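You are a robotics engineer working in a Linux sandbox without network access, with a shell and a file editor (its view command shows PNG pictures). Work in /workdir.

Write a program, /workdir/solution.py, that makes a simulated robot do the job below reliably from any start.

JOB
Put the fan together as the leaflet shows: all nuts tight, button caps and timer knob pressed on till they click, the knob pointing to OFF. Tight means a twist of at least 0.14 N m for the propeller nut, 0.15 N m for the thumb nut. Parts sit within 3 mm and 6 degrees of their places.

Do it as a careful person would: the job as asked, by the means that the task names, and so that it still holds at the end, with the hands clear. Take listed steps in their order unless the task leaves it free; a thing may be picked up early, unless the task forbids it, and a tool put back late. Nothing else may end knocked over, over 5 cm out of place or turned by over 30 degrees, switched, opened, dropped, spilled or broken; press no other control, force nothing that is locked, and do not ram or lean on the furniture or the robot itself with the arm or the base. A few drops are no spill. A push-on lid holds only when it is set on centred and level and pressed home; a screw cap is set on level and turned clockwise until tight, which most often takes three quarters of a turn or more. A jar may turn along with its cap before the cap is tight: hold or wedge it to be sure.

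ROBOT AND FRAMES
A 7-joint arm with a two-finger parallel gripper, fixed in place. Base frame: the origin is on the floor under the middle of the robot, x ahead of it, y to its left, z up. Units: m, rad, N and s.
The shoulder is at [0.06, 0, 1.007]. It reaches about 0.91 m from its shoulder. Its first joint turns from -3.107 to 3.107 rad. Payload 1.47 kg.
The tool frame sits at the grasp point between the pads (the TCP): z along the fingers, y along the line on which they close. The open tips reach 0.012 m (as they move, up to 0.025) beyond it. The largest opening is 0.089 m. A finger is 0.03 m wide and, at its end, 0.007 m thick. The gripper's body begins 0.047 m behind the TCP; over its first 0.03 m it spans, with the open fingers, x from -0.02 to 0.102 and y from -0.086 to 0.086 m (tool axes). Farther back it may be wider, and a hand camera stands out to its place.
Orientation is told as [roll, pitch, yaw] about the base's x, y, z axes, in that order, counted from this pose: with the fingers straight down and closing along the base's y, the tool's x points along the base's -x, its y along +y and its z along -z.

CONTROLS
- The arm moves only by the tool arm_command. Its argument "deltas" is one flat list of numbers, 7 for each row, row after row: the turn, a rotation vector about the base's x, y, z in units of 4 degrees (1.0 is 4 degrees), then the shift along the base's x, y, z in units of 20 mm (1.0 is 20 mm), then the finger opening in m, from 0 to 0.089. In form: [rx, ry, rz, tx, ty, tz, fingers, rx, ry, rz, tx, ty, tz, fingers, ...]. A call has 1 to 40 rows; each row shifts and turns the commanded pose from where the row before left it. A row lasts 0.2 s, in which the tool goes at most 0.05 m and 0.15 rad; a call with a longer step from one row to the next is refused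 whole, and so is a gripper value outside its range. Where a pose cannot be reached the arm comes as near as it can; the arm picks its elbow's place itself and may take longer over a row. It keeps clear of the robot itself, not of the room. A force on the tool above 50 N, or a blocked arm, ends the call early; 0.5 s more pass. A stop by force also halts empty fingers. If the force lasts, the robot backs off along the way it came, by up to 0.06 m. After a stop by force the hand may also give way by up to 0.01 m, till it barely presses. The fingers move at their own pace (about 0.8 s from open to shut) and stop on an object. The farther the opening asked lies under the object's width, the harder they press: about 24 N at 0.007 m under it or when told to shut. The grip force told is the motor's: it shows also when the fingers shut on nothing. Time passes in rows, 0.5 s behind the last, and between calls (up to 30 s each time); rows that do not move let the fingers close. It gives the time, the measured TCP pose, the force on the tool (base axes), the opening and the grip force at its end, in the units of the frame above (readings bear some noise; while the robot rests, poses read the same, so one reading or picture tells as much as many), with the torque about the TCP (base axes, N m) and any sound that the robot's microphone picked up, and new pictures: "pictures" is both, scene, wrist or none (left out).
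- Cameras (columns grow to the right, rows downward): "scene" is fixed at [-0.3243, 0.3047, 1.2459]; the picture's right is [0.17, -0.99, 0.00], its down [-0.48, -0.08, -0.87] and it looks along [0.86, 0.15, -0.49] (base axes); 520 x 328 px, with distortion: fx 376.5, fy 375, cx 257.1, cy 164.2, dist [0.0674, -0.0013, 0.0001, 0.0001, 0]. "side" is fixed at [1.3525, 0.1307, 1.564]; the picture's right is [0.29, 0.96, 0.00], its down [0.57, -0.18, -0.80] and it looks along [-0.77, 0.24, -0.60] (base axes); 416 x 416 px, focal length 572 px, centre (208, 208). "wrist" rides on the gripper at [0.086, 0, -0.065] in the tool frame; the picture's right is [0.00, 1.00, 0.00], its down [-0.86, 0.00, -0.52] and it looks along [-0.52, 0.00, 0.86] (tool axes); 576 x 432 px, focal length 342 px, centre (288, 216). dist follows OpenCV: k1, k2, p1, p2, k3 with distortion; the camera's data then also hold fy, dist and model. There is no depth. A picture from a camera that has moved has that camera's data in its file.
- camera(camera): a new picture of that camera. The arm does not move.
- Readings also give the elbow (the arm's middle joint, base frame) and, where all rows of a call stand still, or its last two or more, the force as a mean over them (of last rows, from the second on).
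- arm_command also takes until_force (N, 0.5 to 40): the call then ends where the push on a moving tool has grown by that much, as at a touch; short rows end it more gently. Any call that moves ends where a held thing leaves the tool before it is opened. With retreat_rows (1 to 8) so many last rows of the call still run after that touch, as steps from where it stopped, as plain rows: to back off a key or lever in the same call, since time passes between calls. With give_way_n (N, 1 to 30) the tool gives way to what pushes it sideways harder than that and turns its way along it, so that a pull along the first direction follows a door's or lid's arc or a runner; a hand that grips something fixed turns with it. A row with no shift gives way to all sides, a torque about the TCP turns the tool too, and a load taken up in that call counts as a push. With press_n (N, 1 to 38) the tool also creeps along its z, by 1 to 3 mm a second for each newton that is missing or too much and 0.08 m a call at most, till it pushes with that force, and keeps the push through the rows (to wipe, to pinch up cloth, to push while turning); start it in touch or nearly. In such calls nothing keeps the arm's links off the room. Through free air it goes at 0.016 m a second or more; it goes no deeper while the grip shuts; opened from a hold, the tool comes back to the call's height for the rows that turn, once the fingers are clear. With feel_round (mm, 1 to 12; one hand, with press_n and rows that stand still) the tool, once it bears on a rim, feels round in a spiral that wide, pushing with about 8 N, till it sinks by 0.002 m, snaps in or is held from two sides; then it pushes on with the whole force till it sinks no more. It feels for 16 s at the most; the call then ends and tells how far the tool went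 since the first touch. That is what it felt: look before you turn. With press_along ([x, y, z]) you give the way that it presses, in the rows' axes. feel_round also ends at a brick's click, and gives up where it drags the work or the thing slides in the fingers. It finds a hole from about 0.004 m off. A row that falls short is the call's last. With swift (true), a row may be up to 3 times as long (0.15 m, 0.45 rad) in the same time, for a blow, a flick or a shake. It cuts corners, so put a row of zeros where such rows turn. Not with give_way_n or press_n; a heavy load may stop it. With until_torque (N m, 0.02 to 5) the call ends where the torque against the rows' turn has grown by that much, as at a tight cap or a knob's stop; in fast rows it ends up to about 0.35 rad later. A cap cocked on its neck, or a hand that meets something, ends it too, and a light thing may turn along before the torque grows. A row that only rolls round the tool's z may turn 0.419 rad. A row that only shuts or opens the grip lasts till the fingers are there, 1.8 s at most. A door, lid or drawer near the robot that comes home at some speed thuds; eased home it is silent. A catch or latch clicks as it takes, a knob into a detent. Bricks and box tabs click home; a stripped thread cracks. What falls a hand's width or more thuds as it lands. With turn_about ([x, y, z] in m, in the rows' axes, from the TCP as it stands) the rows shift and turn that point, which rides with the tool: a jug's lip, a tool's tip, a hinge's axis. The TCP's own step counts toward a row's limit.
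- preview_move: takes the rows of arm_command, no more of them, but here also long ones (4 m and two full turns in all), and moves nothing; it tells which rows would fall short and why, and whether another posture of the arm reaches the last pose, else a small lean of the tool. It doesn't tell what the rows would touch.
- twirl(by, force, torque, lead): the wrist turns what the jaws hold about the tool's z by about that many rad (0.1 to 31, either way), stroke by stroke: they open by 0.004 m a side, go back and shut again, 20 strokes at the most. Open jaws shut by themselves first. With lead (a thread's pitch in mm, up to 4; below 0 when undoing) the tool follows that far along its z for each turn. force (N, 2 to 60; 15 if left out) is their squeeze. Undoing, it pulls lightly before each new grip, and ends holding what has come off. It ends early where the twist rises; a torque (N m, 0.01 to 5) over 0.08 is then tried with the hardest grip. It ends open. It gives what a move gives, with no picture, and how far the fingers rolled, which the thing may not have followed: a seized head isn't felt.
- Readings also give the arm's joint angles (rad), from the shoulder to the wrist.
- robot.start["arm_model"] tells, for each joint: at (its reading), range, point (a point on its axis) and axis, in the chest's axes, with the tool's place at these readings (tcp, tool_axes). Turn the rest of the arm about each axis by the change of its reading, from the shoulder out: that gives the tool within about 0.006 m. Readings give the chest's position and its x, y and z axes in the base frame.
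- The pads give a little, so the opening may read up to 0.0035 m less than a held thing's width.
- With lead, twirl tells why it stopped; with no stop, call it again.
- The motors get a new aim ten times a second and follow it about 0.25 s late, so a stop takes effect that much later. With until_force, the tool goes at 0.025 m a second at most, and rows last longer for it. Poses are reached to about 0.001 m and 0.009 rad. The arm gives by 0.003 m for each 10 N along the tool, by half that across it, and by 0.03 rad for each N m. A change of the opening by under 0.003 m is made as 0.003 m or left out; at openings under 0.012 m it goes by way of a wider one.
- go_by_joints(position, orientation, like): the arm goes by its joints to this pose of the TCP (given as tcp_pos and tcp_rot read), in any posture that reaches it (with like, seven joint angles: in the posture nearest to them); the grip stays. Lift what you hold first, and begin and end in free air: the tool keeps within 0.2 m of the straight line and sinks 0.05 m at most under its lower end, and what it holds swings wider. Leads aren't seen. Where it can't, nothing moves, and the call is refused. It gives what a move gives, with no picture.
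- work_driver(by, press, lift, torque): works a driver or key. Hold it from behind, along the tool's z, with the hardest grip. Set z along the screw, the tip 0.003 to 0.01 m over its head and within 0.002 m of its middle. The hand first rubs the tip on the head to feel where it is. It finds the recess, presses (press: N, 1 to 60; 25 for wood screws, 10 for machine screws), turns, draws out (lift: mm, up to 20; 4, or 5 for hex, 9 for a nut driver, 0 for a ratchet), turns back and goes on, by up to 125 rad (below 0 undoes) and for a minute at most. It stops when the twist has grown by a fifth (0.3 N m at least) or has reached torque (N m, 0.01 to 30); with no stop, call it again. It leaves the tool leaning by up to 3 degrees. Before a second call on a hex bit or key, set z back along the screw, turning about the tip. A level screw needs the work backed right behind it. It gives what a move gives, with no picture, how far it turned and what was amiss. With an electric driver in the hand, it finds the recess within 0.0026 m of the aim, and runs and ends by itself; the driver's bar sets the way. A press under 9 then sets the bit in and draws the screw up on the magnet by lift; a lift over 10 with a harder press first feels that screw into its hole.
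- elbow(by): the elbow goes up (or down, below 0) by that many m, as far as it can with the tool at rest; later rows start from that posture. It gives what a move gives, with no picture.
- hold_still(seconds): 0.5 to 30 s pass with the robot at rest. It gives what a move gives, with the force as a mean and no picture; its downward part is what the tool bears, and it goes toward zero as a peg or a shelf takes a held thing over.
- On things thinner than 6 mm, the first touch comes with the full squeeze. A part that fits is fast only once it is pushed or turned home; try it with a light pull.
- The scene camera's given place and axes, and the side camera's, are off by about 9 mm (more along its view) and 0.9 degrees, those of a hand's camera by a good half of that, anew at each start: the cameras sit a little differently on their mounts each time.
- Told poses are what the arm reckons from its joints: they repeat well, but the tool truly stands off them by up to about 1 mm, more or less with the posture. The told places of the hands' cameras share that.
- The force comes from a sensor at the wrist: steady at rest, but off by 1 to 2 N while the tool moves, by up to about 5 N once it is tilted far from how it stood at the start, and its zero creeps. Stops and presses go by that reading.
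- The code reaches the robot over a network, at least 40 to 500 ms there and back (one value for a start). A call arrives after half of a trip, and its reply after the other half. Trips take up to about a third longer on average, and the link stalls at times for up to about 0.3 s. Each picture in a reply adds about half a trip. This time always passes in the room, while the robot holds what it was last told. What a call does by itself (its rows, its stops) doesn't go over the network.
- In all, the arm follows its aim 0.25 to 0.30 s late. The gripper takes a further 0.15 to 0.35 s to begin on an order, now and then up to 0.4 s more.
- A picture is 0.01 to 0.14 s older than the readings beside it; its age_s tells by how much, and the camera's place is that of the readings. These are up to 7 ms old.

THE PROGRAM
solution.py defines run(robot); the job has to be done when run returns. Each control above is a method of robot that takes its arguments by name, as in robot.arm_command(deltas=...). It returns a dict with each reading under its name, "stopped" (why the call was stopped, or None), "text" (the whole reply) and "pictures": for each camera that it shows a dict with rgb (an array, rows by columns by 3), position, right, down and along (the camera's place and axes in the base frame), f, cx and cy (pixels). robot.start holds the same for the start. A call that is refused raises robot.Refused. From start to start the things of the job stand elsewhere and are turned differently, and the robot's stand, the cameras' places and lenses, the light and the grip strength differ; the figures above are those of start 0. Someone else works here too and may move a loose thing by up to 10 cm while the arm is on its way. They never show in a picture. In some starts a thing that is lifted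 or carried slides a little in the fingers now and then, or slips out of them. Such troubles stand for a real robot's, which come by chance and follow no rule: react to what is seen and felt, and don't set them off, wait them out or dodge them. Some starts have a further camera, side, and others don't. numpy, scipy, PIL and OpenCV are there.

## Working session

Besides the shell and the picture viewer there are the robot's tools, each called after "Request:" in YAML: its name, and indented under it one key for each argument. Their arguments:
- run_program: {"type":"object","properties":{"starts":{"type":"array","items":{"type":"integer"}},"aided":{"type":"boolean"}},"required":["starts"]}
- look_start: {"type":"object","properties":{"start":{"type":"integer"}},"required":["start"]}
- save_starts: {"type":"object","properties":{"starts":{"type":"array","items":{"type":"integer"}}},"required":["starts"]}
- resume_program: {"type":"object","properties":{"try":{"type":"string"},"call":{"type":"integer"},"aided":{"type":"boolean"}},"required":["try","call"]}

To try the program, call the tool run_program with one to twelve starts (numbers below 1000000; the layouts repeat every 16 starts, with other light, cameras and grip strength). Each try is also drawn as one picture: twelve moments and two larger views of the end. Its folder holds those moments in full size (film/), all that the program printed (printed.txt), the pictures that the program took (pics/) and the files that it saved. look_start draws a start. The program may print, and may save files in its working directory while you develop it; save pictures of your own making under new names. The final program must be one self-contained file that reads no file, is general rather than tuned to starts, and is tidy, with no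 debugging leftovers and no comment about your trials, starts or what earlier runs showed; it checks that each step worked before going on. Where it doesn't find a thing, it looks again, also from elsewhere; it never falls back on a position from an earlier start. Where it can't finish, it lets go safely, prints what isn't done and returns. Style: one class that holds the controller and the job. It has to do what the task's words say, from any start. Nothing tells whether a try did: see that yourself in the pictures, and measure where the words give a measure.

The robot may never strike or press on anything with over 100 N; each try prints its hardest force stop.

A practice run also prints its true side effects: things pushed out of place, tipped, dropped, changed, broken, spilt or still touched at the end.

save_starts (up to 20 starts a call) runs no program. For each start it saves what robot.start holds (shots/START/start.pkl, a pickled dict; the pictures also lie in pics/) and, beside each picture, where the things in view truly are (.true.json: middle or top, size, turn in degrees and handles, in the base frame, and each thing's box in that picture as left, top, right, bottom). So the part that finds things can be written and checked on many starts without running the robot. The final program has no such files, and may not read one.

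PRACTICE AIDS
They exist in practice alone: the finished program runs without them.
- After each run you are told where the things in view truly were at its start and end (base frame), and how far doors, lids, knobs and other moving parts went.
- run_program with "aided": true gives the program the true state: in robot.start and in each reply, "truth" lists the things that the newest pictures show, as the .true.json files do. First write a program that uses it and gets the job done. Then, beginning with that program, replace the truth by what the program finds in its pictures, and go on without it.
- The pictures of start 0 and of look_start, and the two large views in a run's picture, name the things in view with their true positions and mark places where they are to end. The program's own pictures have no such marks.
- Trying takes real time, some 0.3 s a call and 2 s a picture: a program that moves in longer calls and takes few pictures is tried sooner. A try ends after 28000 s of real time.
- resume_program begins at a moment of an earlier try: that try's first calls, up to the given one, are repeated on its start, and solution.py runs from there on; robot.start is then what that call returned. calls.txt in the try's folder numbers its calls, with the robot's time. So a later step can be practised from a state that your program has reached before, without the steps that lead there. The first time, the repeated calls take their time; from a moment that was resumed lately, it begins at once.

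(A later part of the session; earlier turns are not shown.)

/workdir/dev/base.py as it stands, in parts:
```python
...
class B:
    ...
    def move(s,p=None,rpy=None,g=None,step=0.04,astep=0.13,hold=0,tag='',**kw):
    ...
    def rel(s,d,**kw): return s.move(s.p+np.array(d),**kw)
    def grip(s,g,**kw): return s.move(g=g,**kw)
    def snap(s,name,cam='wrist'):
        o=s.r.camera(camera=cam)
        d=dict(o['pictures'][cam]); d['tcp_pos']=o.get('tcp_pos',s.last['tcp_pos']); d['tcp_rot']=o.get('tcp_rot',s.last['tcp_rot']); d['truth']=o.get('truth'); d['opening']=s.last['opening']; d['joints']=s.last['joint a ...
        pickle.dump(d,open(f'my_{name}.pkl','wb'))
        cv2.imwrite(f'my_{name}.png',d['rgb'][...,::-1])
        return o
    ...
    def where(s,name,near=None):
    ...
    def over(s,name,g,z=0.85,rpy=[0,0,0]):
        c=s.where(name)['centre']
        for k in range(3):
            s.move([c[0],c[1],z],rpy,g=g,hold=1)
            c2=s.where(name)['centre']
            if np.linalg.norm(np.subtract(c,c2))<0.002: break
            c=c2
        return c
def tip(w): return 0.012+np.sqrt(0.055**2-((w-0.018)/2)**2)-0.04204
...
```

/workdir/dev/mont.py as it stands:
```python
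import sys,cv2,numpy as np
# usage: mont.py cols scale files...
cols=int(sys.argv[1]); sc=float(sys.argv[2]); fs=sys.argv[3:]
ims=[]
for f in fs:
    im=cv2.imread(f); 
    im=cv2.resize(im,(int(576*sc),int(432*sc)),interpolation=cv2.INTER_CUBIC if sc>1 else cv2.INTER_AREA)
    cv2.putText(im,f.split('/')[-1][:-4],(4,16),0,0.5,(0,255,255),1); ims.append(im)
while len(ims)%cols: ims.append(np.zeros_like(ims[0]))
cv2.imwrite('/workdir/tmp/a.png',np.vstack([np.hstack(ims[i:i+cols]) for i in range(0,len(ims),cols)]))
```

View /workdir/start0/pics/000_side.png

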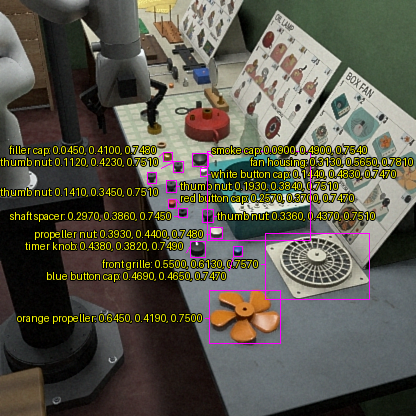

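View /workdir/tmp/all_side.png

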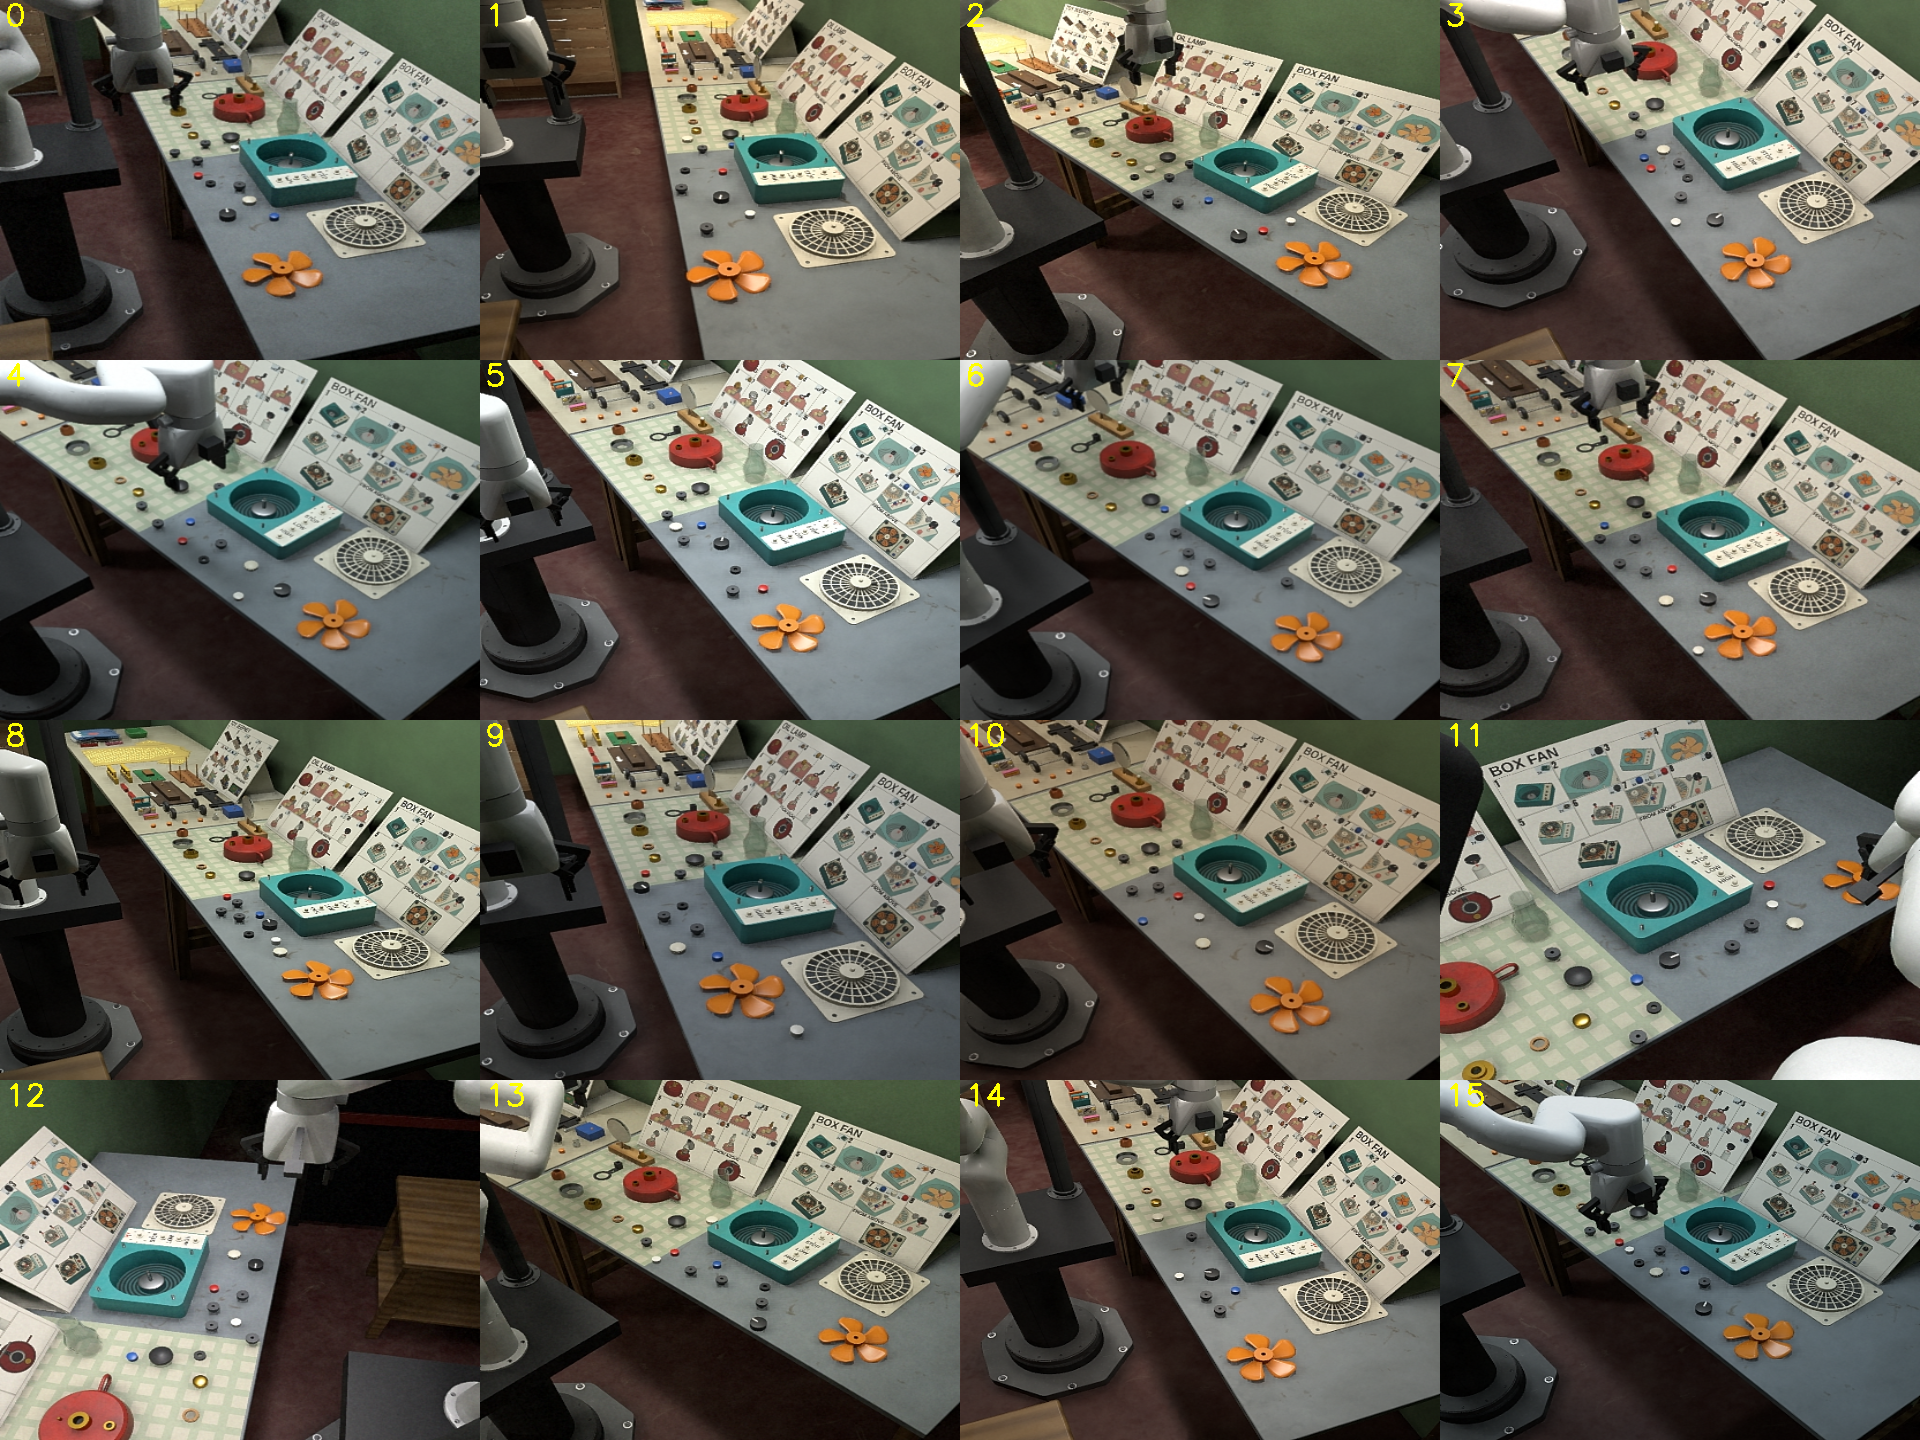

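View /workdir/runs/015_start0/film.png

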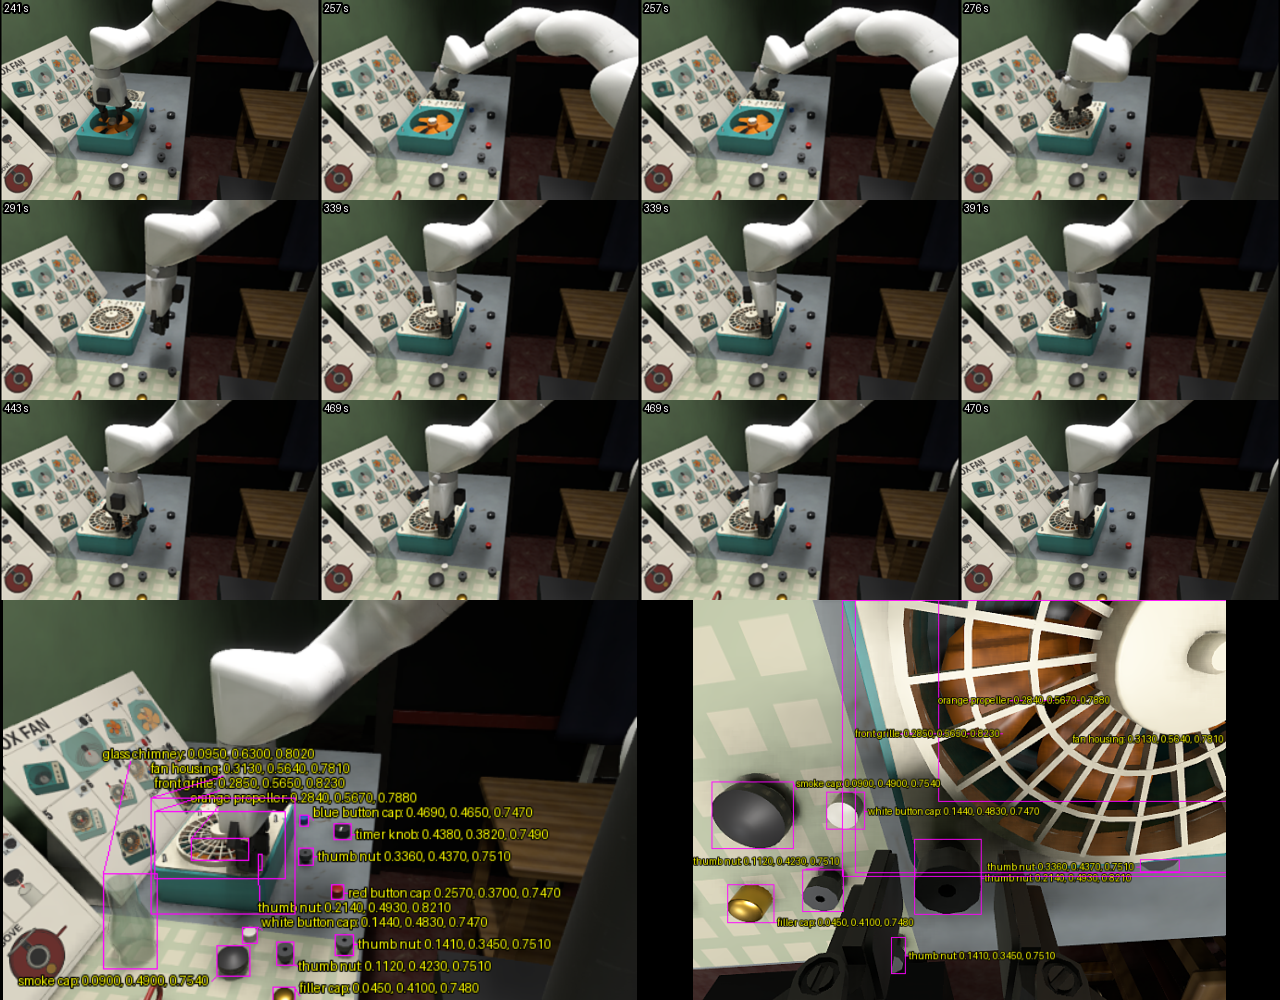

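```bash
cd /workdir; cat > dev/p2.py <<'EOF'
def run(robot):
    b=B(robot)
    S=np.array([0.2855,0.5645])
    b.grip(0.04,hold=1)
    b.rel([0,0,0.05])
    Y=[0,0,-1.8]
    b.move([0.3,0.42,0.9],Y,g=0.04)
    for name,y,err in [('blue button cap',-0.068,0),('red button cap',0.002,0.0012)]:
        for k in range(3):
            c=b.over(name,0.035,z=0.87,rpy=Y)
            b.move([c[0],c[1],0.744+tip(0.019)],step=0.02,hold=1,until_force=5); b.snap(name[0]+'0')
            b.grip(0.010,hold=2)
            b.move([c[0],c[1],0.88],hold=1,step=0.02)
            if b.last['opening']>0.015: break
        b.snap(name[0]+'1')
        P=list(S+[0.116+err,y])
        b.move(P+[0.88],hold=1)
        b.move(P+[0.846],hold=1); b.snap(name[0]+'2'); b.where(name)
        b.rel([0,0,-0.025],step=0.001,until_force=3,tag='down'); b.snap(name[0]+'3')
        b.where(name)
        for k in range(10):
            o=b.rel([0,0,-0.0012],step=0.0006,hold=2,tag='push')
            if abs(o['force'][2])>32: break
        b.where(name)
        b.rel([0,0,0.006],hold=2,step=0.002); b.where(name)
        b.grip(0.035,hold=2); b.where(name)
        b.rel([0,0,0.05]); b.where(name)
EOF
cat dev/base.py dev/p2.py > solution.py
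```

```text
(no output)
```

Request:
resume_program:
  try: "015_start0"
  call: 134
  aided: true

```text
start 0: the program ran to its end; ended at 575 s after 81 calls; force stops 0; side effects: none; picture: runs/016_start0/film.png
truly, at the start (base frame, m): shaft spacer middle [0.297, 0.386, 0.745], turned 95.0 degrees; orange propeller middle [0.645, 0.419, 0.75], turned 39.0 degrees; front grille middle [0.55, 0.613, 0.757], turned 0.0 degrees; propeller nut middle [0.393, 0.44, 0.748], turned -11.0 degrees; thumb nut middle [0.141, 0.345, 0.751], turned -76.0 degrees; thumb nut middle [0.112, 0.423, 0.751], turned -170.0 degrees; thumb nut middle [0.336, 0.437, 0.751], turned 101.0 degrees; thumb nut middle [0.193, 0.384, 0.751], turned 174.0 degrees; red button cap middle [0.257, 0.37, 0.747], turned -173.0 degrees; white button cap middle [0.144, 0.483, 0.747], turned 65.0 degrees; blue button cap middle [0.469, 0.465, 0.747], turned 134.0 degrees; timer knob middle [0.438, 0.382, 0.749], turned 83.0 degrees; fan housing middle [0.313, 0.565, 0.781], turned 0.0 degrees; filler cap middle [0.045, 0.41, 0.748], turned 0.0 degrees; smoke cap middle [0.09, 0.49, 0.754], turned 0.0 degrees
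truly, at the end (base frame, m): orange propeller middle [0.284, 0.567, 0.788], turned 39.0 degrees; front grille middle [0.285, 0.565, 0.823], turned 0.0 degrees; propeller nut middle [0.285, 0.564, 0.806], turned 19.0 degrees; thumb nut middle [0.141, 0.345, 0.751], turned -76.0 degrees; thumb nut middle [0.112, 0.423, 0.751], turned -170.0 degrees; thumb nut middle [0.336, 0.437, 0.751], turned 101.0 degrees; thumb nut middle [0.214, 0.493, 0.821], turned 150.0 degrees; red button cap middle [0.411, 0.585, 0.815], turned 143.0 degrees; white button cap middle [0.144, 0.483, 0.747], turned 65.0 degrees; blue button cap middle [0.469, 0.465, 0.747], turned 134.0 degrees; timer knob middle [0.438, 0.382, 0.749], turned 83.0 degrees; fan housing middle [0.313, 0.564, 0.781], turned 0.0 degrees; leaflet middle [0.384, 0.795, 0.873], turned 0.0 degrees; glass chimney middle [0.095, 0.63, 0.802], turned 0.0 degrees; smoke cap middle [0.09, 0.49, 0.754], turned 0.0 degrees; filler cap middle [0.045, 0.41, 0.748], turned 0.0 degrees
1.806] F [-1.2, -0.4, 5.9] T [-0.04, -0.03, 0.0] op 0.0188 20.0 j [0.76, 0.83, 0.42, 1.24, -0.34, 1.13, -0.14]  
     >> mean force: [-1.05, -0.45, 6.08]
push t 559.2 p [0.403, 0.5682, 0.8455] r [0.003, 0.005, -1.806] F [-1.6, -1.8, 7.7] T [-0.12, 0.0, 0.0] op 0.0188 19.5 j [0.76, 0.84, 0.42, 1.23, -0.34, 1.14, -0.14]  
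     >> mean force: [-1.59, -2.02, 7.71]
push t 560.8 p [0.4031, 0.5688, 0.8454] r [0.003, 0.007, -1.806] F [-1.5, -0.7, 8.4] T [-0.07, -0.01, 0.0] op 0.0188 20.1 j [0.76, 0.84, 0.42, 1.23, -0.34, 1.13, -0.14]  
     >> mean force: [-1.61, -0.98, 8.46]
push t 562.2 p [0.4032, 0.5692, 0.8454] r [0.007, 0.011, -1.806] F [-0.3, 0.8, 9.1] T [-0.04, -0.02, 0.0] op 0.0188 20.1 j [0.76, 0.83, 0.42, 1.24, -0.34, 1.13, -0.14]  
     >> mean force: [-0.72, -0.62, 9.4]
push t 563.7 p [0.4033, 0.5691, 0.8453] r [0.006, 0.01, -1.807] F [-0.7, 0.2, 10.3] T [-0.06, -0.02, 0.0] op 0.0188 20.0 j [0.76, 0.83, 0.42, 1.24, -0.34, 1.13, -0.14]  
     >> mean force: [-0.73, 0.04, 10.31]
push t 565.2 p [0.4036, 0.5692, 0.8452] r [0.006, 0.012, -1.807] F [-0.8, -0.1, 11.5] T [-0.06, -0.02, 0.0] op 0.0188 20.2 j [0.76, 0.83, 0.42, 1.24, -0.34, 1.13, -0.14]  
     >> mean force: [-0.94, -0.26, 11.51]
push t 566.7 p [0.404, 0.5698, 0.8448] r [0.007, 0.014, -1.806] F [-0.8, 0.4, 12.3] T [-0.05, -0.04, 0.0] op 0.0188 20.0 j [0.76, 0.84, 0.42, 1.24, -0.34, 1.12, -0.14]  
     >> mean force: [-0.83, 0.14, 12.11]
push t 568.2 p [0.4039, 0.5698, 0.8447] r [0.007, 0.016, -1.806] F [-0.2, 0.9, 13.2] T [-0.02, -0.05, 0.0] op 0.0188 19.7 j [0.76, 0.83, 0.42, 1.24, -0.34, 1.12, -0.13]  
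     >> mean force: [-0.12, 1.12, 13.16]
   truth red button cap [0.404, 0.569, 0.824] -173.0 3 [0.816, 0.832] {}
 t 570.4 p [0.4037, 0.5695, 0.8448] r [0.006, 0.011, -1.807] F [-0.4, 0.9, 7.8] T [0.0, -0.05, 0.0] op 0.0188 20.4 j [0.76, 0.84, 0.42, 1.23, -0.34, 1.13, -0.14]  
     >> mean force: [-0.26, 1.65, 7.47]
   truth red button cap [0.404, 0.569, 0.824] -173.0 3 [0.816, 0.832] {}
 t 573.2 p [0.4037, 0.5694, 0.8452] r [0.006, 0.011, -1.807] F [-0.3, 0.0, 0.0] T [-0.01, -0.06, 0.01] op 0.0349 0.1 j [0.76, 0.83, 0.42, 1.24, -0.34, 1.13, -0.14]  
     >> mean force: [-0.32, 0.05, 0.28]
   truth red button cap [0.411, 0.585, 0.815] 143.0 90 [0.804, 0.826] {}
 t 574.6 p [0.4025, 0.5665, 0.8885] r [0.0, -0.002, -1.806] F [-0.3, 0.5, -0.2] T [-0.07, -0.06, 0.0] op 0.0349 0.1 j [0.77, 0.79, 0.43, 1.17, -0.32, 1.24, -0.15]  
   truth red button cap [0.411, 0.585, 0.815] 143.0 90 [0.804, 0.826] {}
```

```bash
cd /workdir; cut -c1-190 runs/016_start0/printed.txt | grep -v "mean force"; python3 dev/mont.py 4 0.8 runs/016_start0/my_{b0,b1,b2,b3,r0,r1,r2,r3}.png
```

```text
 t 471.1 p [0.214, 0.4923, 0.849] r [-0.012, 0.021, -1.698] F [-0.1, 0.4, 0.0] T [-0.06, -0.03, 0.0] op 0.0396 0.1 j [0.72, 0.34, 0.57, 2.04, -0.23, 0.81, -0.02]  
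 t 472.1 p [0.2137, 0.4921, 0.8987] r [-0.011, 0.021, -1.697] F [0.1, 0.2, 0.1] T [-0.04, -0.01, 0.0] op 0.0396 0.1 j [0.7, 0.25, 0.6, 1.99, -0.16, 0.93, -0.07]  
 t 473.4 p [0.2994, 0.4202, 0.8998] r [-0.002, 0.0, -1.805] F [-0.1, 0.4, 0.3] T [-0.07, -0.03, 0.01] op 0.0396 0.0 j [0.54, 0.14, 0.53, 2.1, -0.09, 0.93, -0.22]  
   truth blue button cap [0.469, 0.465, 0.747] 134.0 0 [0.74, 0.755] {}
 t 475.7 p [0.4687, 0.4647, 0.8695] r [-0.002, 0.0, -1.805] F [0.2, 0.3, 0.5] T [-0.05, 0.01, 0.0] op 0.0344 0.0 j [0.55, 0.63, 0.4, 1.49, -0.26, 1.07, -0.33]  
   truth blue button cap [0.469, 0.465, 0.747] 134.0 0 [0.74, 0.755] {}
 t 480.7 p [0.4701, 0.4648, 0.78] r [-0.003, -0.002, -1.805] F [1.5, 0.1, 0.4] T [-0.08, 0.05, 0.01] op 0.0344 0.0 j [0.56, 0.76, 0.36, 1.54, -0.31, 0.89, -0.3] STOP stopped in row 6: the fo
 t 482.9 p [0.4692, 0.4651, 0.7803] r [-0.003, 0.0, -1.805] F [0.0, 0.4, 0.0] T [-0.06, -0.02, 0.0] op 0.0099 0.1 j [0.57, 0.76, 0.36, 1.55, -0.31, 0.89, -0.3]  
 t 485.0 p [0.4677, 0.465, 0.881] r [-0.003, 0.0, -1.805] F [0.0, 0.1, -0.2] T [-0.02, -0.03, 0.0] op 0.0099 0.0 j [0.55, 0.62, 0.4, 1.48, -0.26, 1.1, -0.34]  
   truth blue button cap [0.469, 0.465, 0.747] 134.0 0 [0.74, 0.755] {}
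 t 486.9 p [0.4681, 0.4648, 0.8705] r [0.005, 0.002, -1.798] F [0.0, 0.1, 0.3] T [-0.03, -0.02, 0.0] op 0.0351 0.0 j [0.55, 0.62, 0.4, 1.5, -0.27, 1.06, -0.34]  
   truth blue button cap [0.469, 0.465, 0.747] 134.0 0 [0.74, 0.755] {}
 t 491.8 p [0.4688, 0.4646, 0.7819] r [0.002, 0.002, -1.798] F [0.8, -0.4, 0.0] T [0.01, 0.03, 0.01] op 0.0349 0.1 j [0.57, 0.75, 0.36, 1.56, -0.32, 0.89, -0.31] STOP stopped in row 6: the f
 t 493.7 p [0.4675, 0.465, 0.7823] r [0.004, 0.002, -1.796] F [0.2, 0.5, 0.1] T [-0.1, 0.02, 0.01] op 0.0099 0.0 j [0.57, 0.75, 0.36, 1.56, -0.32, 0.88, -0.3]  
 t 495.6 p [0.4675, 0.4657, 0.8811] r [0.004, 0.003, -1.796] F [-0.3, 0.4, 0.4] T [-0.06, -0.07, 0.0] op 0.0099 0.1 j [0.55, 0.61, 0.4, 1.49, -0.26, 1.09, -0.34]  
   truth blue button cap [0.469, 0.465, 0.747] 134.0 0 [0.74, 0.755] {}
 t 497.0 p [0.468, 0.4651, 0.8701] r [0.0, -0.002, -1.798] F [-0.1, 0.2, 0.0] T [-0.05, -0.04, 0.0] op 0.0349 0.0 j [0.55, 0.63, 0.39, 1.49, -0.26, 1.07, -0.34]  
   truth blue button cap [0.469, 0.465, 0.747] 134.0 0 [0.74, 0.755] {}
 t 501.9 p [0.469, 0.4648, 0.781] r [-0.001, -0.002, -1.798] F [2.0, -0.5, 0.7] T [-0.05, 0.05, 0.02] op 0.0344 0.0 j [0.57, 0.76, 0.36, 1.55, -0.31, 0.89, -0.31] STOP stopped in row 6: the 
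 t 504.1 p [0.4679, 0.4655, 0.7815] r [-0.001, -0.002, -1.796] F [-0.1, 0.0, -0.2] T [0.0, -0.02, 0.0] op 0.0104 0.0 j [0.57, 0.76, 0.36, 1.55, -0.31, 0.89, -0.31]  
 t 506.0 p [0.4681, 0.4658, 0.8809] r [0.0, 0.0, -1.796] F [0.0, 0.3, 0.1] T [-0.05, -0.02, 0.0] op 0.0104 0.1 j [0.55, 0.62, 0.4, 1.48, -0.26, 1.1, -0.35]  
 t 507.6 p [0.3998, 0.4969, 0.8807] r [0.0, 0.0, -1.796] F [-0.3, 0.2, 0.1] T [-0.03, -0.06, 0.0] op 0.0104 0.0 j [0.64, 0.56, 0.42, 1.57, -0.26, 1.06, -0.22]  
 t 508.7 p [0.3998, 0.4968, 0.8462] r [-0.001, -0.002, -1.796] F [0.1, 0.2, 0.1] T [-0.03, 0.0, -0.01] op 0.0104 0.0 j [0.64, 0.61, 0.41, 1.61, -0.27, 0.99, -0.21]  
   truth blue button cap [0.469, 0.465, 0.747] 134.0 0 [0.74, 0.755] {}
down t 513.1 p [0.4002, 0.4967, 0.8341] r [-0.001, -0.002, -1.796] F [-0.5, 0.2, 0.6] T [-0.07, -0.06, 0.01] op 0.0104 0.0 j [0.64, 0.62, 0.41, 1.62, -0.28, 0.96, -0.2] STOP stopped in row 1
   truth blue button cap [0.469, 0.465, 0.747] 134.0 0 [0.74, 0.755] {}
push t 515.1 p [0.4004, 0.4969, 0.8341] r [0.0, 0.0, -1.796] F [0.0, 0.3, 2.6] T [-0.06, -0.04, 0.0] op 0.0104 0.1 j [0.64, 0.62, 0.41, 1.62, -0.28, 0.96, -0.2]  
push t 516.6 p [0.4004, 0.4969, 0.8341] r [0.0, 0.0, -1.796] F [-0.5, -0.5, 4.4] T [-0.1, -0.04, 0.0] op 0.0104 0.1 j [0.64, 0.62, 0.4, 1.62, -0.28, 0.96, -0.2]  
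push t 518.1 p [0.4007, 0.4968, 0.834] r [0.002, 0.0, -1.798] F [-0.9, -1.4, 5.8] T [-0.09, -0.08, -0.01] op 0.0104 0.1 j [0.64, 0.62, 0.4, 1.62, -0.28, 0.96, -0.2]  
push t 519.6 p [0.4006, 0.4969, 0.834] r [0.0, 0.0, -1.796] F [-2.0, -3.2, 9.2] T [-0.12, 0.0, 0.0] op 0.0104 0.0 j [0.64, 0.62, 0.4, 1.62, -0.28, 0.96, -0.2]  
push t 521.1 p [0.4007, 0.4969, 0.8339] r [0.0, 0.0, -1.796] F [-2.6, -4.0, 10.8] T [-0.14, 0.0, 0.0] op 0.0104 0.0 j [0.64, 0.62, 0.4, 1.62, -0.28, 0.96, -0.2]  
push t 522.6 p [0.4006, 0.497, 0.8339] r [0.002, 0.002, -1.798] F [-1.6, -3.6, 11.8] T [-0.14, 0.0, 0.01] op 0.0104 0.1 j [0.64, 0.62, 0.4, 1.62, -0.29, 0.96, -0.2]  
push t 524.6 p [0.4009, 0.4971, 0.834] r [0.005, 0.004, -1.798] F [-1.8, -4.1, 13.6] T [-0.15, 0.04, -0.01] op 0.0076 12.8 j [0.65, 0.62, 0.4, 1.62, -0.29, 0.95, -0.2]  
push t 526.1 p [0.4009, 0.4971, 0.834] r [0.005, 0.004, -1.798] F [-2.3, -5.1, 14.9] T [-0.16, 0.06, 0.0] op 0.0076 12.6 j [0.65, 0.62, 0.4, 1.62, -0.29, 0.95, -0.2]  
push t 527.6 p [0.4009, 0.4972, 0.834] r [0.003, 0.004, -1.798] F [-3.3, -6.7, 18.1] T [-0.21, 0.1, 0.01] op 0.0076 11.9 j [0.65, 0.62, 0.4, 1.62, -0.29, 0.95, -0.2]  
push t 529.1 p [0.4009, 0.4972, 0.834] r [0.005, 0.004, -1.798] F [-3.9, -7.6, 19.8] T [-0.22, 0.09, 0.01] op 0.0076 12.4 j [0.65, 0.62, 0.4, 1.62, -0.29, 0.95, -0.2]  
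   truth blue button cap [0.469, 0.465, 0.747] 134.0 0 [0.74, 0.755] {}
 t 531.3 p [0.401, 0.4973, 0.834] r [0.003, 0.002, -1.798] F [-0.8, -2.9, 10.3] T [-0.09, 0.03, 0.0] op 0.0076 12.4 j [0.65, 0.62, 0.4, 1.62, -0.29, 0.95, -0.2]  
   truth blue button cap [0.469, 0.465, 0.747] 134.0 0 [0.74, 0.755] {}
 t 533.8 p [0.4011, 0.4974, 0.834] r [0.002, 0.0, -1.798] F [-0.1, 0.4, 0.1] T [-0.06, -0.03, 0.0] op 0.0349 0.0 j [0.65, 0.62, 0.4, 1.62, -0.29, 0.96, -0.2]  
   truth blue button cap [0.469, 0.465, 0.747] 134.0 0 [0.74, 0.755] {}
 t 535.2 p [0.3997, 0.4972, 0.8775] r [0.002, 0.0, -1.798] F [-0.4, 0.2, -0.3] T [-0.03, -0.07, 0.0] op 0.0349 0.0 j [0.64, 0.56, 0.42, 1.58, -0.26, 1.05, -0.22]  
   truth blue button cap [0.469, 0.465, 0.747] 134.0 0 [0.74, 0.755] {}
   truth red button cap [0.257, 0.37, 0.747] -173.0 0 [0.74, 0.755] {}
 t 537.6 p [0.2572, 0.3702, 0.8695] r [0.005, 0.004, -1.806] F [0.1, 0.4, 0.1] T [-0.07, 0.0, 0.0] op 0.0349 0.1 j [0.55, -0.03, 0.54, 2.38, 0.02, 0.79, -0.27]  
   truth red button cap [0.257, 0.37, 0.747] -173.0 0 [0.74, 0.755] {}
 t 542.7 p [0.2567, 0.37, 0.7691] r [0.003, 0.002, -1.806] F [-0.3, 0.2, 0.1] T [-0.03, -0.06, 0.0] op 0.0349 0.0 j [0.59, 0.24, 0.47, 2.44, -0.24, 0.5, -0.08]  
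 t 544.9 p [0.2568, 0.37, 0.7694] r [0.003, 0.004, -1.806] F [-0.4, 0.4, 0.4] T [-0.06, -0.08, 0.0] op 0.0188 19.6 j [0.58, 0.24, 0.47, 2.44, -0.24, 0.5, -0.08]  
 t 547.0 p [0.257, 0.3702, 0.8802] r [0.003, 0.002, -1.806] F [-0.2, 0.1, 0.2] T [-0.01, -0.05, 0.0] op 0.0188 19.7 j [0.54, -0.06, 0.55, 2.36, 0.04, 0.82, -0.28]  
 t 549.6 p [0.4025, 0.5669, 0.88] r [0.005, 0.002, -1.806] F [0.2, -0.2, -0.1] T [0.02, 0.0, 0.0] op 0.0188 20.0 j [0.76, 0.8, 0.43, 1.19, -0.33, 1.21, -0.15]  
 t 550.7 p [0.4025, 0.5671, 0.8452] r [0.003, 0.002, -1.805] F [0.0, 0.1, 0.3] T [-0.02, -0.01, -0.01] op 0.0188 19.6 j [0.76, 0.83, 0.42, 1.24, -0.34, 1.14, -0.14]  
   truth red button cap [0.403, 0.567, 0.825] -173.0 2 [0.817, 0.833] {}
down t 552.7 p [0.403, 0.5675, 0.8454] r [0.003, 0.002, -1.806] F [-0.2, 0.2, 0.9] T [-0.05, -0.04, 0.0] op 0.0188 20.0 j [0.76, 0.83, 0.42, 1.24, -0.34, 1.14, -0.14] STOP stopped in row 4: 
   truth red button cap [0.403, 0.567, 0.824] -173.0 2 [0.817, 0.832] {}
push t 554.7 p [0.403, 0.5676, 0.8453] r [0.003, 0.004, -1.806] F [-0.5, 0.4, 2.2] T [-0.05, -0.08, 0.0] op 0.0188 19.7 j [0.76, 0.83, 0.42, 1.24, -0.34, 1.14, -0.14]  
push t 556.2 p [0.4028, 0.5678, 0.8455] r [0.003, 0.004, -1.806] F [-0.7, -0.4, 3.6] T [-0.02, -0.05, 0.0] op 0.0188 19.8 j [0.76, 0.83, 0.42, 1.24, -0.34, 1.14, -0.14]  
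push t 557.7 p [0.4029, 0.5678, 0.8454] r [0.003, 0.005, -1.806] F [-1.2, -0.4, 5.9] T [-0.04, -0.03, 0.0] op 0.0188 20.0 j [0.76, 0.83, 0.42, 1.24, -0.34, 1.13, -0.14]  
push t 559.2 p [0.403, 0.5682, 0.8455] r [0.003, 0.005, -1.806] F [-1.6, -1.8, 7.7] T [-0.12, 0.0, 0.0] op 0.0188 19.5 j [0.76, 0.84, 0.42, 1.23, -0.34, 1.14, -0.14]  
push t 560.8 p [0.4031, 0.5688, 0.8454] r [0.003, 0.007, -1.806] F [-1.5, -0.7, 8.4] T [-0.07, -0.01, 0.0] op 0.0188 20.1 j [0.76, 0.84, 0.42, 1.23, -0.34, 1.13, -0.14]  
push t 562.2 p [0.4032, 0.5692, 0.8454] r [0.007, 0.011, -1.806] F [-0.3, 0.8, 9.1] T [-0.04, -0.02, 0.0] op 0.0188 20.1 j [0.76, 0.83, 0.42, 1.24, -0.34, 1.13, -0.14]  
push t 563.7 p [0.4033, 0.5691, 0.8453] r [0.006, 0.01, -1.807] F [-0.7, 0.2, 10.3] T [-0.06, -0.02, 0.0] op 0.0188 20.0 j [0.76, 0.83, 0.42, 1.24, -0.34, 1.13, -0.14]  
push t 565.2 p [0.4036, 0.5692, 0.8452] r [0.006, 0.012, -1.807] F [-0.8, -0.1, 11.5] T [-0.06, -0.02, 0.0] op 0.0188 20.2 j [0.76, 0.83, 0.42, 1.24, -0.34, 1.13, -0.14]  
push t 566.7 p [0.404, 0.5698, 0.8448] r [0.007, 0.014, -1.806] F [-0.8, 0.4, 12.3] T [-0.05, -0.04, 0.0] op 0.0188 20.0 j [0.76, 0.84, 0.42, 1.24, -0.34, 1.12, -0.14]  
push t 568.2 p [0.4039, 0.5698, 0.8447] r [0.007, 0.016, -1.806] F [-0.2, 0.9, 13.2] T [-0.02, -0.05, 0.0] op 0.0188 19.7 j [0.76, 0.83, 0.42, 1.24, -0.34, 1.12, -0.13]  
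   truth red button cap [0.404, 0.569, 0.824] -173.0 3 [0.816, 0.832] {}
 t 570.4 p [0.4037, 0.5695, 0.8448] r [0.006, 0.011, -1.807] F [-0.4, 0.9, 7.8] T [0.0, -0.05, 0.0] op 0.0188 20.4 j [0.76, 0.84, 0.42, 1.23, -0.34, 1.13, -0.14]  
   truth red button cap [0.404, 0.569, 0.824] -173.0 3 [0.816, 0.832] {}
 t 573.2 p [0.4037, 0.5694, 0.8452] r [0.006, 0.011, -1.807] F [-0.3, 0.0, 0.0] T [-0.01, -0.06, 0.01] op 0.0349 0.1 j [0.76, 0.83, 0.42, 1.24, -0.34, 1.13, -0.14]  
   truth red button cap [0.411, 0.585, 0.815] 143.0 90 [0.804, 0.826] {}
 t 574.6 p [0.4025, 0.5665, 0.8885] r [0.0, -0.002, -1.806] F [-0.3, 0.5, -0.2] T [-0.07, -0.06, 0.0] op 0.0349 0.1 j [0.77, 0.79, 0.43, 1.17, -0.32, 1.24, -0.15]  
   truth red button cap [0.411, 0.585, 0.815] 143.0 90 [0.804, 0.826] {}
```

View /workdir/tmp/a.png

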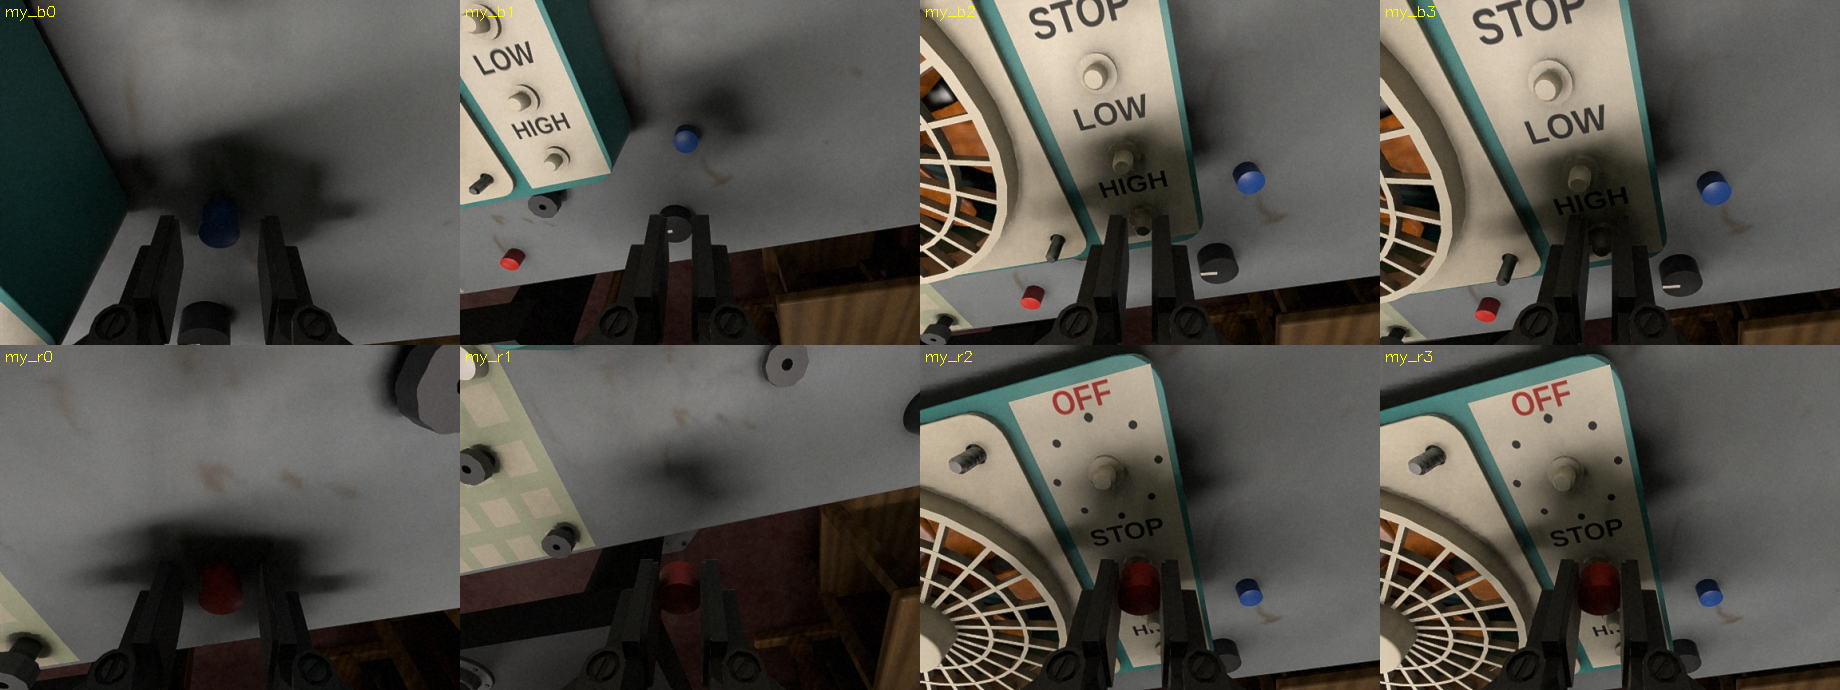

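```bash
cd /workdir; cat > dev/p2.py <<'EOF'
def run(robot):
    b=B(robot)
    S=np.array([0.2852,0.5642])
    b.grip(0.04,hold=1)
    b.rel([0,0,0.05])
    Y=[0,0,-1.8]
    b.move([0.3,0.42,0.9],Y,g=0.04)
    for name,y,err,Yg in [('red button cap',0.002,0.0,Y),('blue button cap',-0.068,0.0015,[0,0,-0.75])]:
        for k in range(3):
            c=b.over(name,0.035,z=0.87,rpy=Yg)
            b.move([c[0],c[1],0.745+tip(0.019)],step=0.02,hold=1,until_force=5); b.snap(name[0]+'0')
            b.grip(0.010,hold=2)
            b.move([c[0],c[1],0.88],hold=1,step=0.02)
            if b.last['opening']>0.015: break
        b.snap(name[0]+'1')
        P=list(S+[0.116+err,y])
        b.move(P+[0.88],Y,hold=1)
        b.move(P+[0.850],hold=1); b.snap(name[0]+'2'); b.where(name)
        b.rel([0,0,-0.025],step=0.001,until_force=3,tag='down'); b.snap(name[0]+'3')
        b.where(name)
        b.move(hold=5,press_n=15,feel_round=4,tag='feel'); b.where(name)
        b.move(hold=8,press_n=25,tag='press'); b.where(name)
        b.grip(0.035,hold=2); b.where(name)
        b.rel([0,0,0.05]); b.where(name); b.snap(name[0]+'4')
EOF
cat dev/base.py dev/p2.py > solution.py
```

```text
(no output)
```

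Request:
resume_program:
  try: "015_start0"
  call: 134
  aided: true

```text
start 0: the program ran to its end; ended at 537 s after 51 calls; force stops 0; side effects: none; picture: runs/017_start0/film.png
truly, at the start (base frame, m): shaft spacer middle [0.297, 0.386, 0.745], turned 95.0 degrees; orange propeller middle [0.645, 0.419, 0.75], turned 39.0 degrees; front grille middle [0.55, 0.613, 0.757], turned 0.0 degrees; propeller nut middle [0.393, 0.44, 0.748], turned -11.0 degrees; thumb nut middle [0.141, 0.345, 0.751], turned -76.0 degrees; thumb nut middle [0.112, 0.423, 0.751], turned -170.0 degrees; thumb nut middle [0.336, 0.437, 0.751], turned 101.0 degrees; thumb nut middle [0.193, 0.384, 0.751], turned 174.0 degrees; red button cap middle [0.257, 0.37, 0.747], turned -173.0 degrees; white button cap middle [0.144, 0.483, 0.747], turned 65.0 degrees; blue button cap middle [0.469, 0.465, 0.747], turned 134.0 degrees; timer knob middle [0.438, 0.382, 0.749], turned 83.0 degrees; fan housing middle [0.313, 0.565, 0.781], turned 0.0 degrees; filler cap middle [0.045, 0.41, 0.748], turned 0.0 degrees; smoke cap middle [0.09, 0.49, 0.754], turned 0.0 degrees
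truly, at the end (base frame, m): shaft spacer middle [0.285, 0.565, 0.773], turned 95.0 degrees; orange propeller middle [0.285, 0.567, 0.788], turned 39.0 degrees; front grille middle [0.285, 0.565, 0.823], turned 0.0 degrees; propeller nut middle [0.285, 0.564, 0.806], turned 19.0 degrees; thumb nut middle [0.141, 0.345, 0.751], turned -76.0 degrees; thumb nut middle [0.112, 0.423, 0.751], turned -170.0 degrees; thumb nut middle [0.336, 0.437, 0.751], turned 101.0 degrees; thumb nut middle [0.214, 0.493, 0.821], turned 150.0 degrees; red button cap middle [0.401, 0.566, 0.816], turned -173.0 degrees; white button cap middle [0.144, 0.483, 0.747], turned 65.0 degrees; blue button cap middle [0.401, 0.496, 0.816], turned 73.0 degrees; timer knob middle [0.438, 0.382, 0.749], turned 83.0 degrees; fan housing middle [0.313, 0.564, 0.781], turned 0.0 degrees; leaflet middle [0.384, 0.795, 0.873], turned 0.0 degrees; smoke cap middle [0.09, 0.49, 0.754], turned 0.0 degrees; glass chimney middle [0.095, 0.63, 0.802], turned 0.0 degrees
; the commanded pose now lies on the row's line, as far along as the tool got
 t 513.8 p [0.4689, 0.4628, 0.7655] r [-0.004, -0.01, -0.752] F [0.4, 0.5, 1.8] T [-0.05, 0.01, 0.01] op 0.0188 22.1 j [0.43, 0.83, 0.54, 1.54, -0.52, 0.92, -1.24]  
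     >> mean force: [0.13, 0.36, 1.12]
 t 515.9 p [0.469, 0.465, 0.8798] r [-0.005, -0.01, -0.752] F [0.1, 0.0, 0.1] T [-0.01, 0.01, 0.0] op 0.0188 22.0 j [0.4, 0.68, 0.61, 1.46, -0.42, 1.14, -1.3]  
 t 518.9 p [0.4027, 0.4959, 0.8799] r [-0.001, -0.003, -1.798] F [0.2, 0.3, 0.1] T [-0.05, 0.0, 0.01] op 0.0188 21.7 j [0.61, 0.57, 0.46, 1.57, -0.28, 1.07, -0.21]  
 t 520.0 p [0.4026, 0.4965, 0.8493] r [0.0, 0.0, -1.796] F [0.1, 0.2, 0.1] T [-0.03, 0.0, 0.0] op 0.0188 22.3 j [0.61, 0.61, 0.45, 1.6, -0.3, 1.0, -0.2]  
   truth blue button cap [0.403, 0.498, 0.832] 74.0 1 [0.824, 0.84] {}
down t 523.2 p [0.4027, 0.4967, 0.8427] r [0.0, 0.0, -1.796] F [0.0, -0.1, 0.6] T [0.0, -0.01, 0.0] op 0.0188 21.7 j [0.61, 0.62, 0.44, 1.6, -0.3, 0.98, -0.19] STOP stopped in row 11: the force on the tool changed by as much as was asked; the commanded pose now lies on the row's line, as far along as the tool got
   truth blue button cap [0.403, 0.499, 0.825] 74.0 1 [0.817, 0.832] {}
feel t 529.5 p [0.4005, 0.4944, 0.8345] r [0.007, 0.007, -1.798] F [0.5, 0.6, 0.1] T [-0.08, -0.01, 0.01] op 0.0188 21.7 j [0.61, 0.62, 0.44, 1.64, -0.31, 0.95, -0.18] STOP stopped in row 6: it sank and bears again, or is held from two sides; the commanded pose is now the measured one
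     >> mean force: [-0.35, -1.0, 7.36] | the tool went since the first touch: [-0.0026, -0.0025, -0.008] | heard: snap
   truth blue button cap [0.401, 0.496, 0.816] 74.0 0 [0.809, 0.824] {}
press t 532.2 p [0.4006, 0.4962, 0.8315] r [0.002, 0.007, -1.796] F [-5.7, -9.6, 24.5] T [-0.35, 0.41, 0.05] op 0.0188 21.9 j [0.62, 0.63, 0.43, 1.63, -0.31, 0.95, -0.18]  
     >> mean force: [-5.07, -8.02, 20.31]
   truth blue button cap [0.401, 0.496, 0.816] 73.0 0 [0.809, 0.824] {}
 t 535.0 p [0.4006, 0.4962, 0.8316] r [0.0, 0.007, -1.798] F [-0.2, 0.3, -0.1] T [-0.05, -0.06, 0.01] op 0.0349 0.0 j [0.61, 0.63, 0.44, 1.63, -0.31, 0.95, -0.19]  
     >> mean force: [-0.08, 0.61, 0.12]
   truth blue button cap [0.401, 0.496, 0.816] 73.0 0 [0.809, 0.824] {}
 t 536.4 p [0.4004, 0.4944, 0.8655] r [0.009, 0.009, -1.797] F [0.0, 0.1, 0.1] T [-0.03, -0.02, 0.0] op 0.0349 0.0 j [0.61, 0.57, 0.45, 1.62, -0.29, 1.01, -0.2]  
   truth blue button cap [0.401, 0.496, 0.816] 73.0 0 [0.809, 0.824] {}
```

```bash
cd /workdir; cat > dev/log.sh <<'EOF'
#!/bin/bash
d=$(ls -d /workdir/runs/* | tail -1); grep -v ">> mean force[^|]*$" $d/printed.txt | sed -E 's/ j \[[^]]*\]//' | cut -c1-${1:-220}
EOF
dev/log.sh 330 | grep -A3 -E "^(down|feel|press)"
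```

```text
bash: dev/log.sh: Permission denied
```

```bash
cd /workdir; chmod +x dev/log.sh; dev/log.sh 330 | grep -A3 -E "^(down|feel|press)" | head -20; cat runs/017_start0/calls.txt | tail -3;  python3 dev/mont.py 4 0.8 runs/017_start0/my_{b0,b2,b3,b4,r0,r2,r3,r4}.png
```

```text
down t 491.7 p [0.4013, 0.5661, 0.8404] r [0.0, 0.0, -1.807] F [0.1, 0.1, 0.9] T [-0.08, 0.0, 0.0] op 0.0188 20.5 STOP stopped in row 13: the force on the tool changed by as much as was asked; the commanded pose now lies on the row's line, as far along as the tool got
   truth red button cap [0.401, 0.566, 0.818] -173.0 0 [0.81, 0.825] {}
feel t 495.9 p [0.4011, 0.5665, 0.8388] r [0.0, -0.002, -1.806] F [-0.2, 0.3, 0.9] T [-0.01, -0.05, 0.0] op 0.0188 20.1 STOP stopped in row 6: it sank and bears again, or is held from two sides; the commanded pose is now the measured one
     >> mean force: [-1.17, -1.98, 7.57] | the tool went since the first touch: [-0.0002, 0.0001, -0.0013] | heard: snap
   truth red button cap [0.401, 0.566, 0.816] -173.0 1 [0.809, 0.824] {}
press t 498.7 p [0.4019, 0.5696, 0.8313] r [0.002, 0.009, -1.806] F [-4.3, -5.7, 23.2] T [-0.25, 0.18, -0.01] op 0.0188 20.7  
   truth red button cap [0.401, 0.566, 0.816] -173.0 0 [0.809, 0.824] {}
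 t 501.7 p [0.4019, 0.5696, 0.8313] r [0.0, 0.007, -1.806] F [-0.2, 0.1, 0.1] T [-0.03, -0.04, 0.0] op 0.0344 0.1  
   truth red button cap [0.401, 0.566, 0.816] -173.0 0 [0.809, 0.824] {}
--
down t 523.2 p [0.4027, 0.4967, 0.8427] r [0.0, 0.0, -1.796] F [0.0, -0.1, 0.6] T [0.0, -0.01, 0.0] op 0.0188 21.7 STOP stopped in row 11: the force on the tool changed by as much as was asked; the commanded pose now lies on the row's line, as far along as the tool got
   truth blue button cap [0.403, 0.499, 0.825] 74.0 1 [0.817, 0.832] {}
feel t 529.5 p [0.4005, 0.4944, 0.8345] r [0.007, 0.007, -1.798] F [0.5, 0.6, 0.1] T [-0.08, -0.01, 0.01] op 0.0188 21.7 STOP stopped in row 6: it sank and bears again, or is held from two sides; the commanded pose is now the measured one
     >> mean force: [-0.35, -1.0, 7.36] | the tool went since the first touch: [-0.0026, -0.0025, -0.008] | heard: snap
   truth blue button cap [0.401, 0.496, 0.816] 74.0 0 [0.809, 0.824] {}
press t 532.2 p [0.4006, 0.4962, 0.8315] r [0.002, 0.007, -1.796] F [-5.7, -9.6, 24.5] T [-0.35, 0.41, 0.05] op 0.0188 21.9  
   truth blue button cap [0.401, 0.496, 0.816] 73.0 0 [0.809, 0.824] {}
 t 535.0 p [0.4006, 0.4962, 0.8316] r [0.0, 0.007, -1.798] F [-0.2, 0.3, -0.1] T [-0.05, -0.06, 0.01] op 0.0349 0.0  
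   truth blue button cap [0.401, 0.496, 0.816] 73.0 0 [0.809, 0.824] {}
183 536.4 s arm_command
184 536.5 s camera
185 536.8 s camera
```

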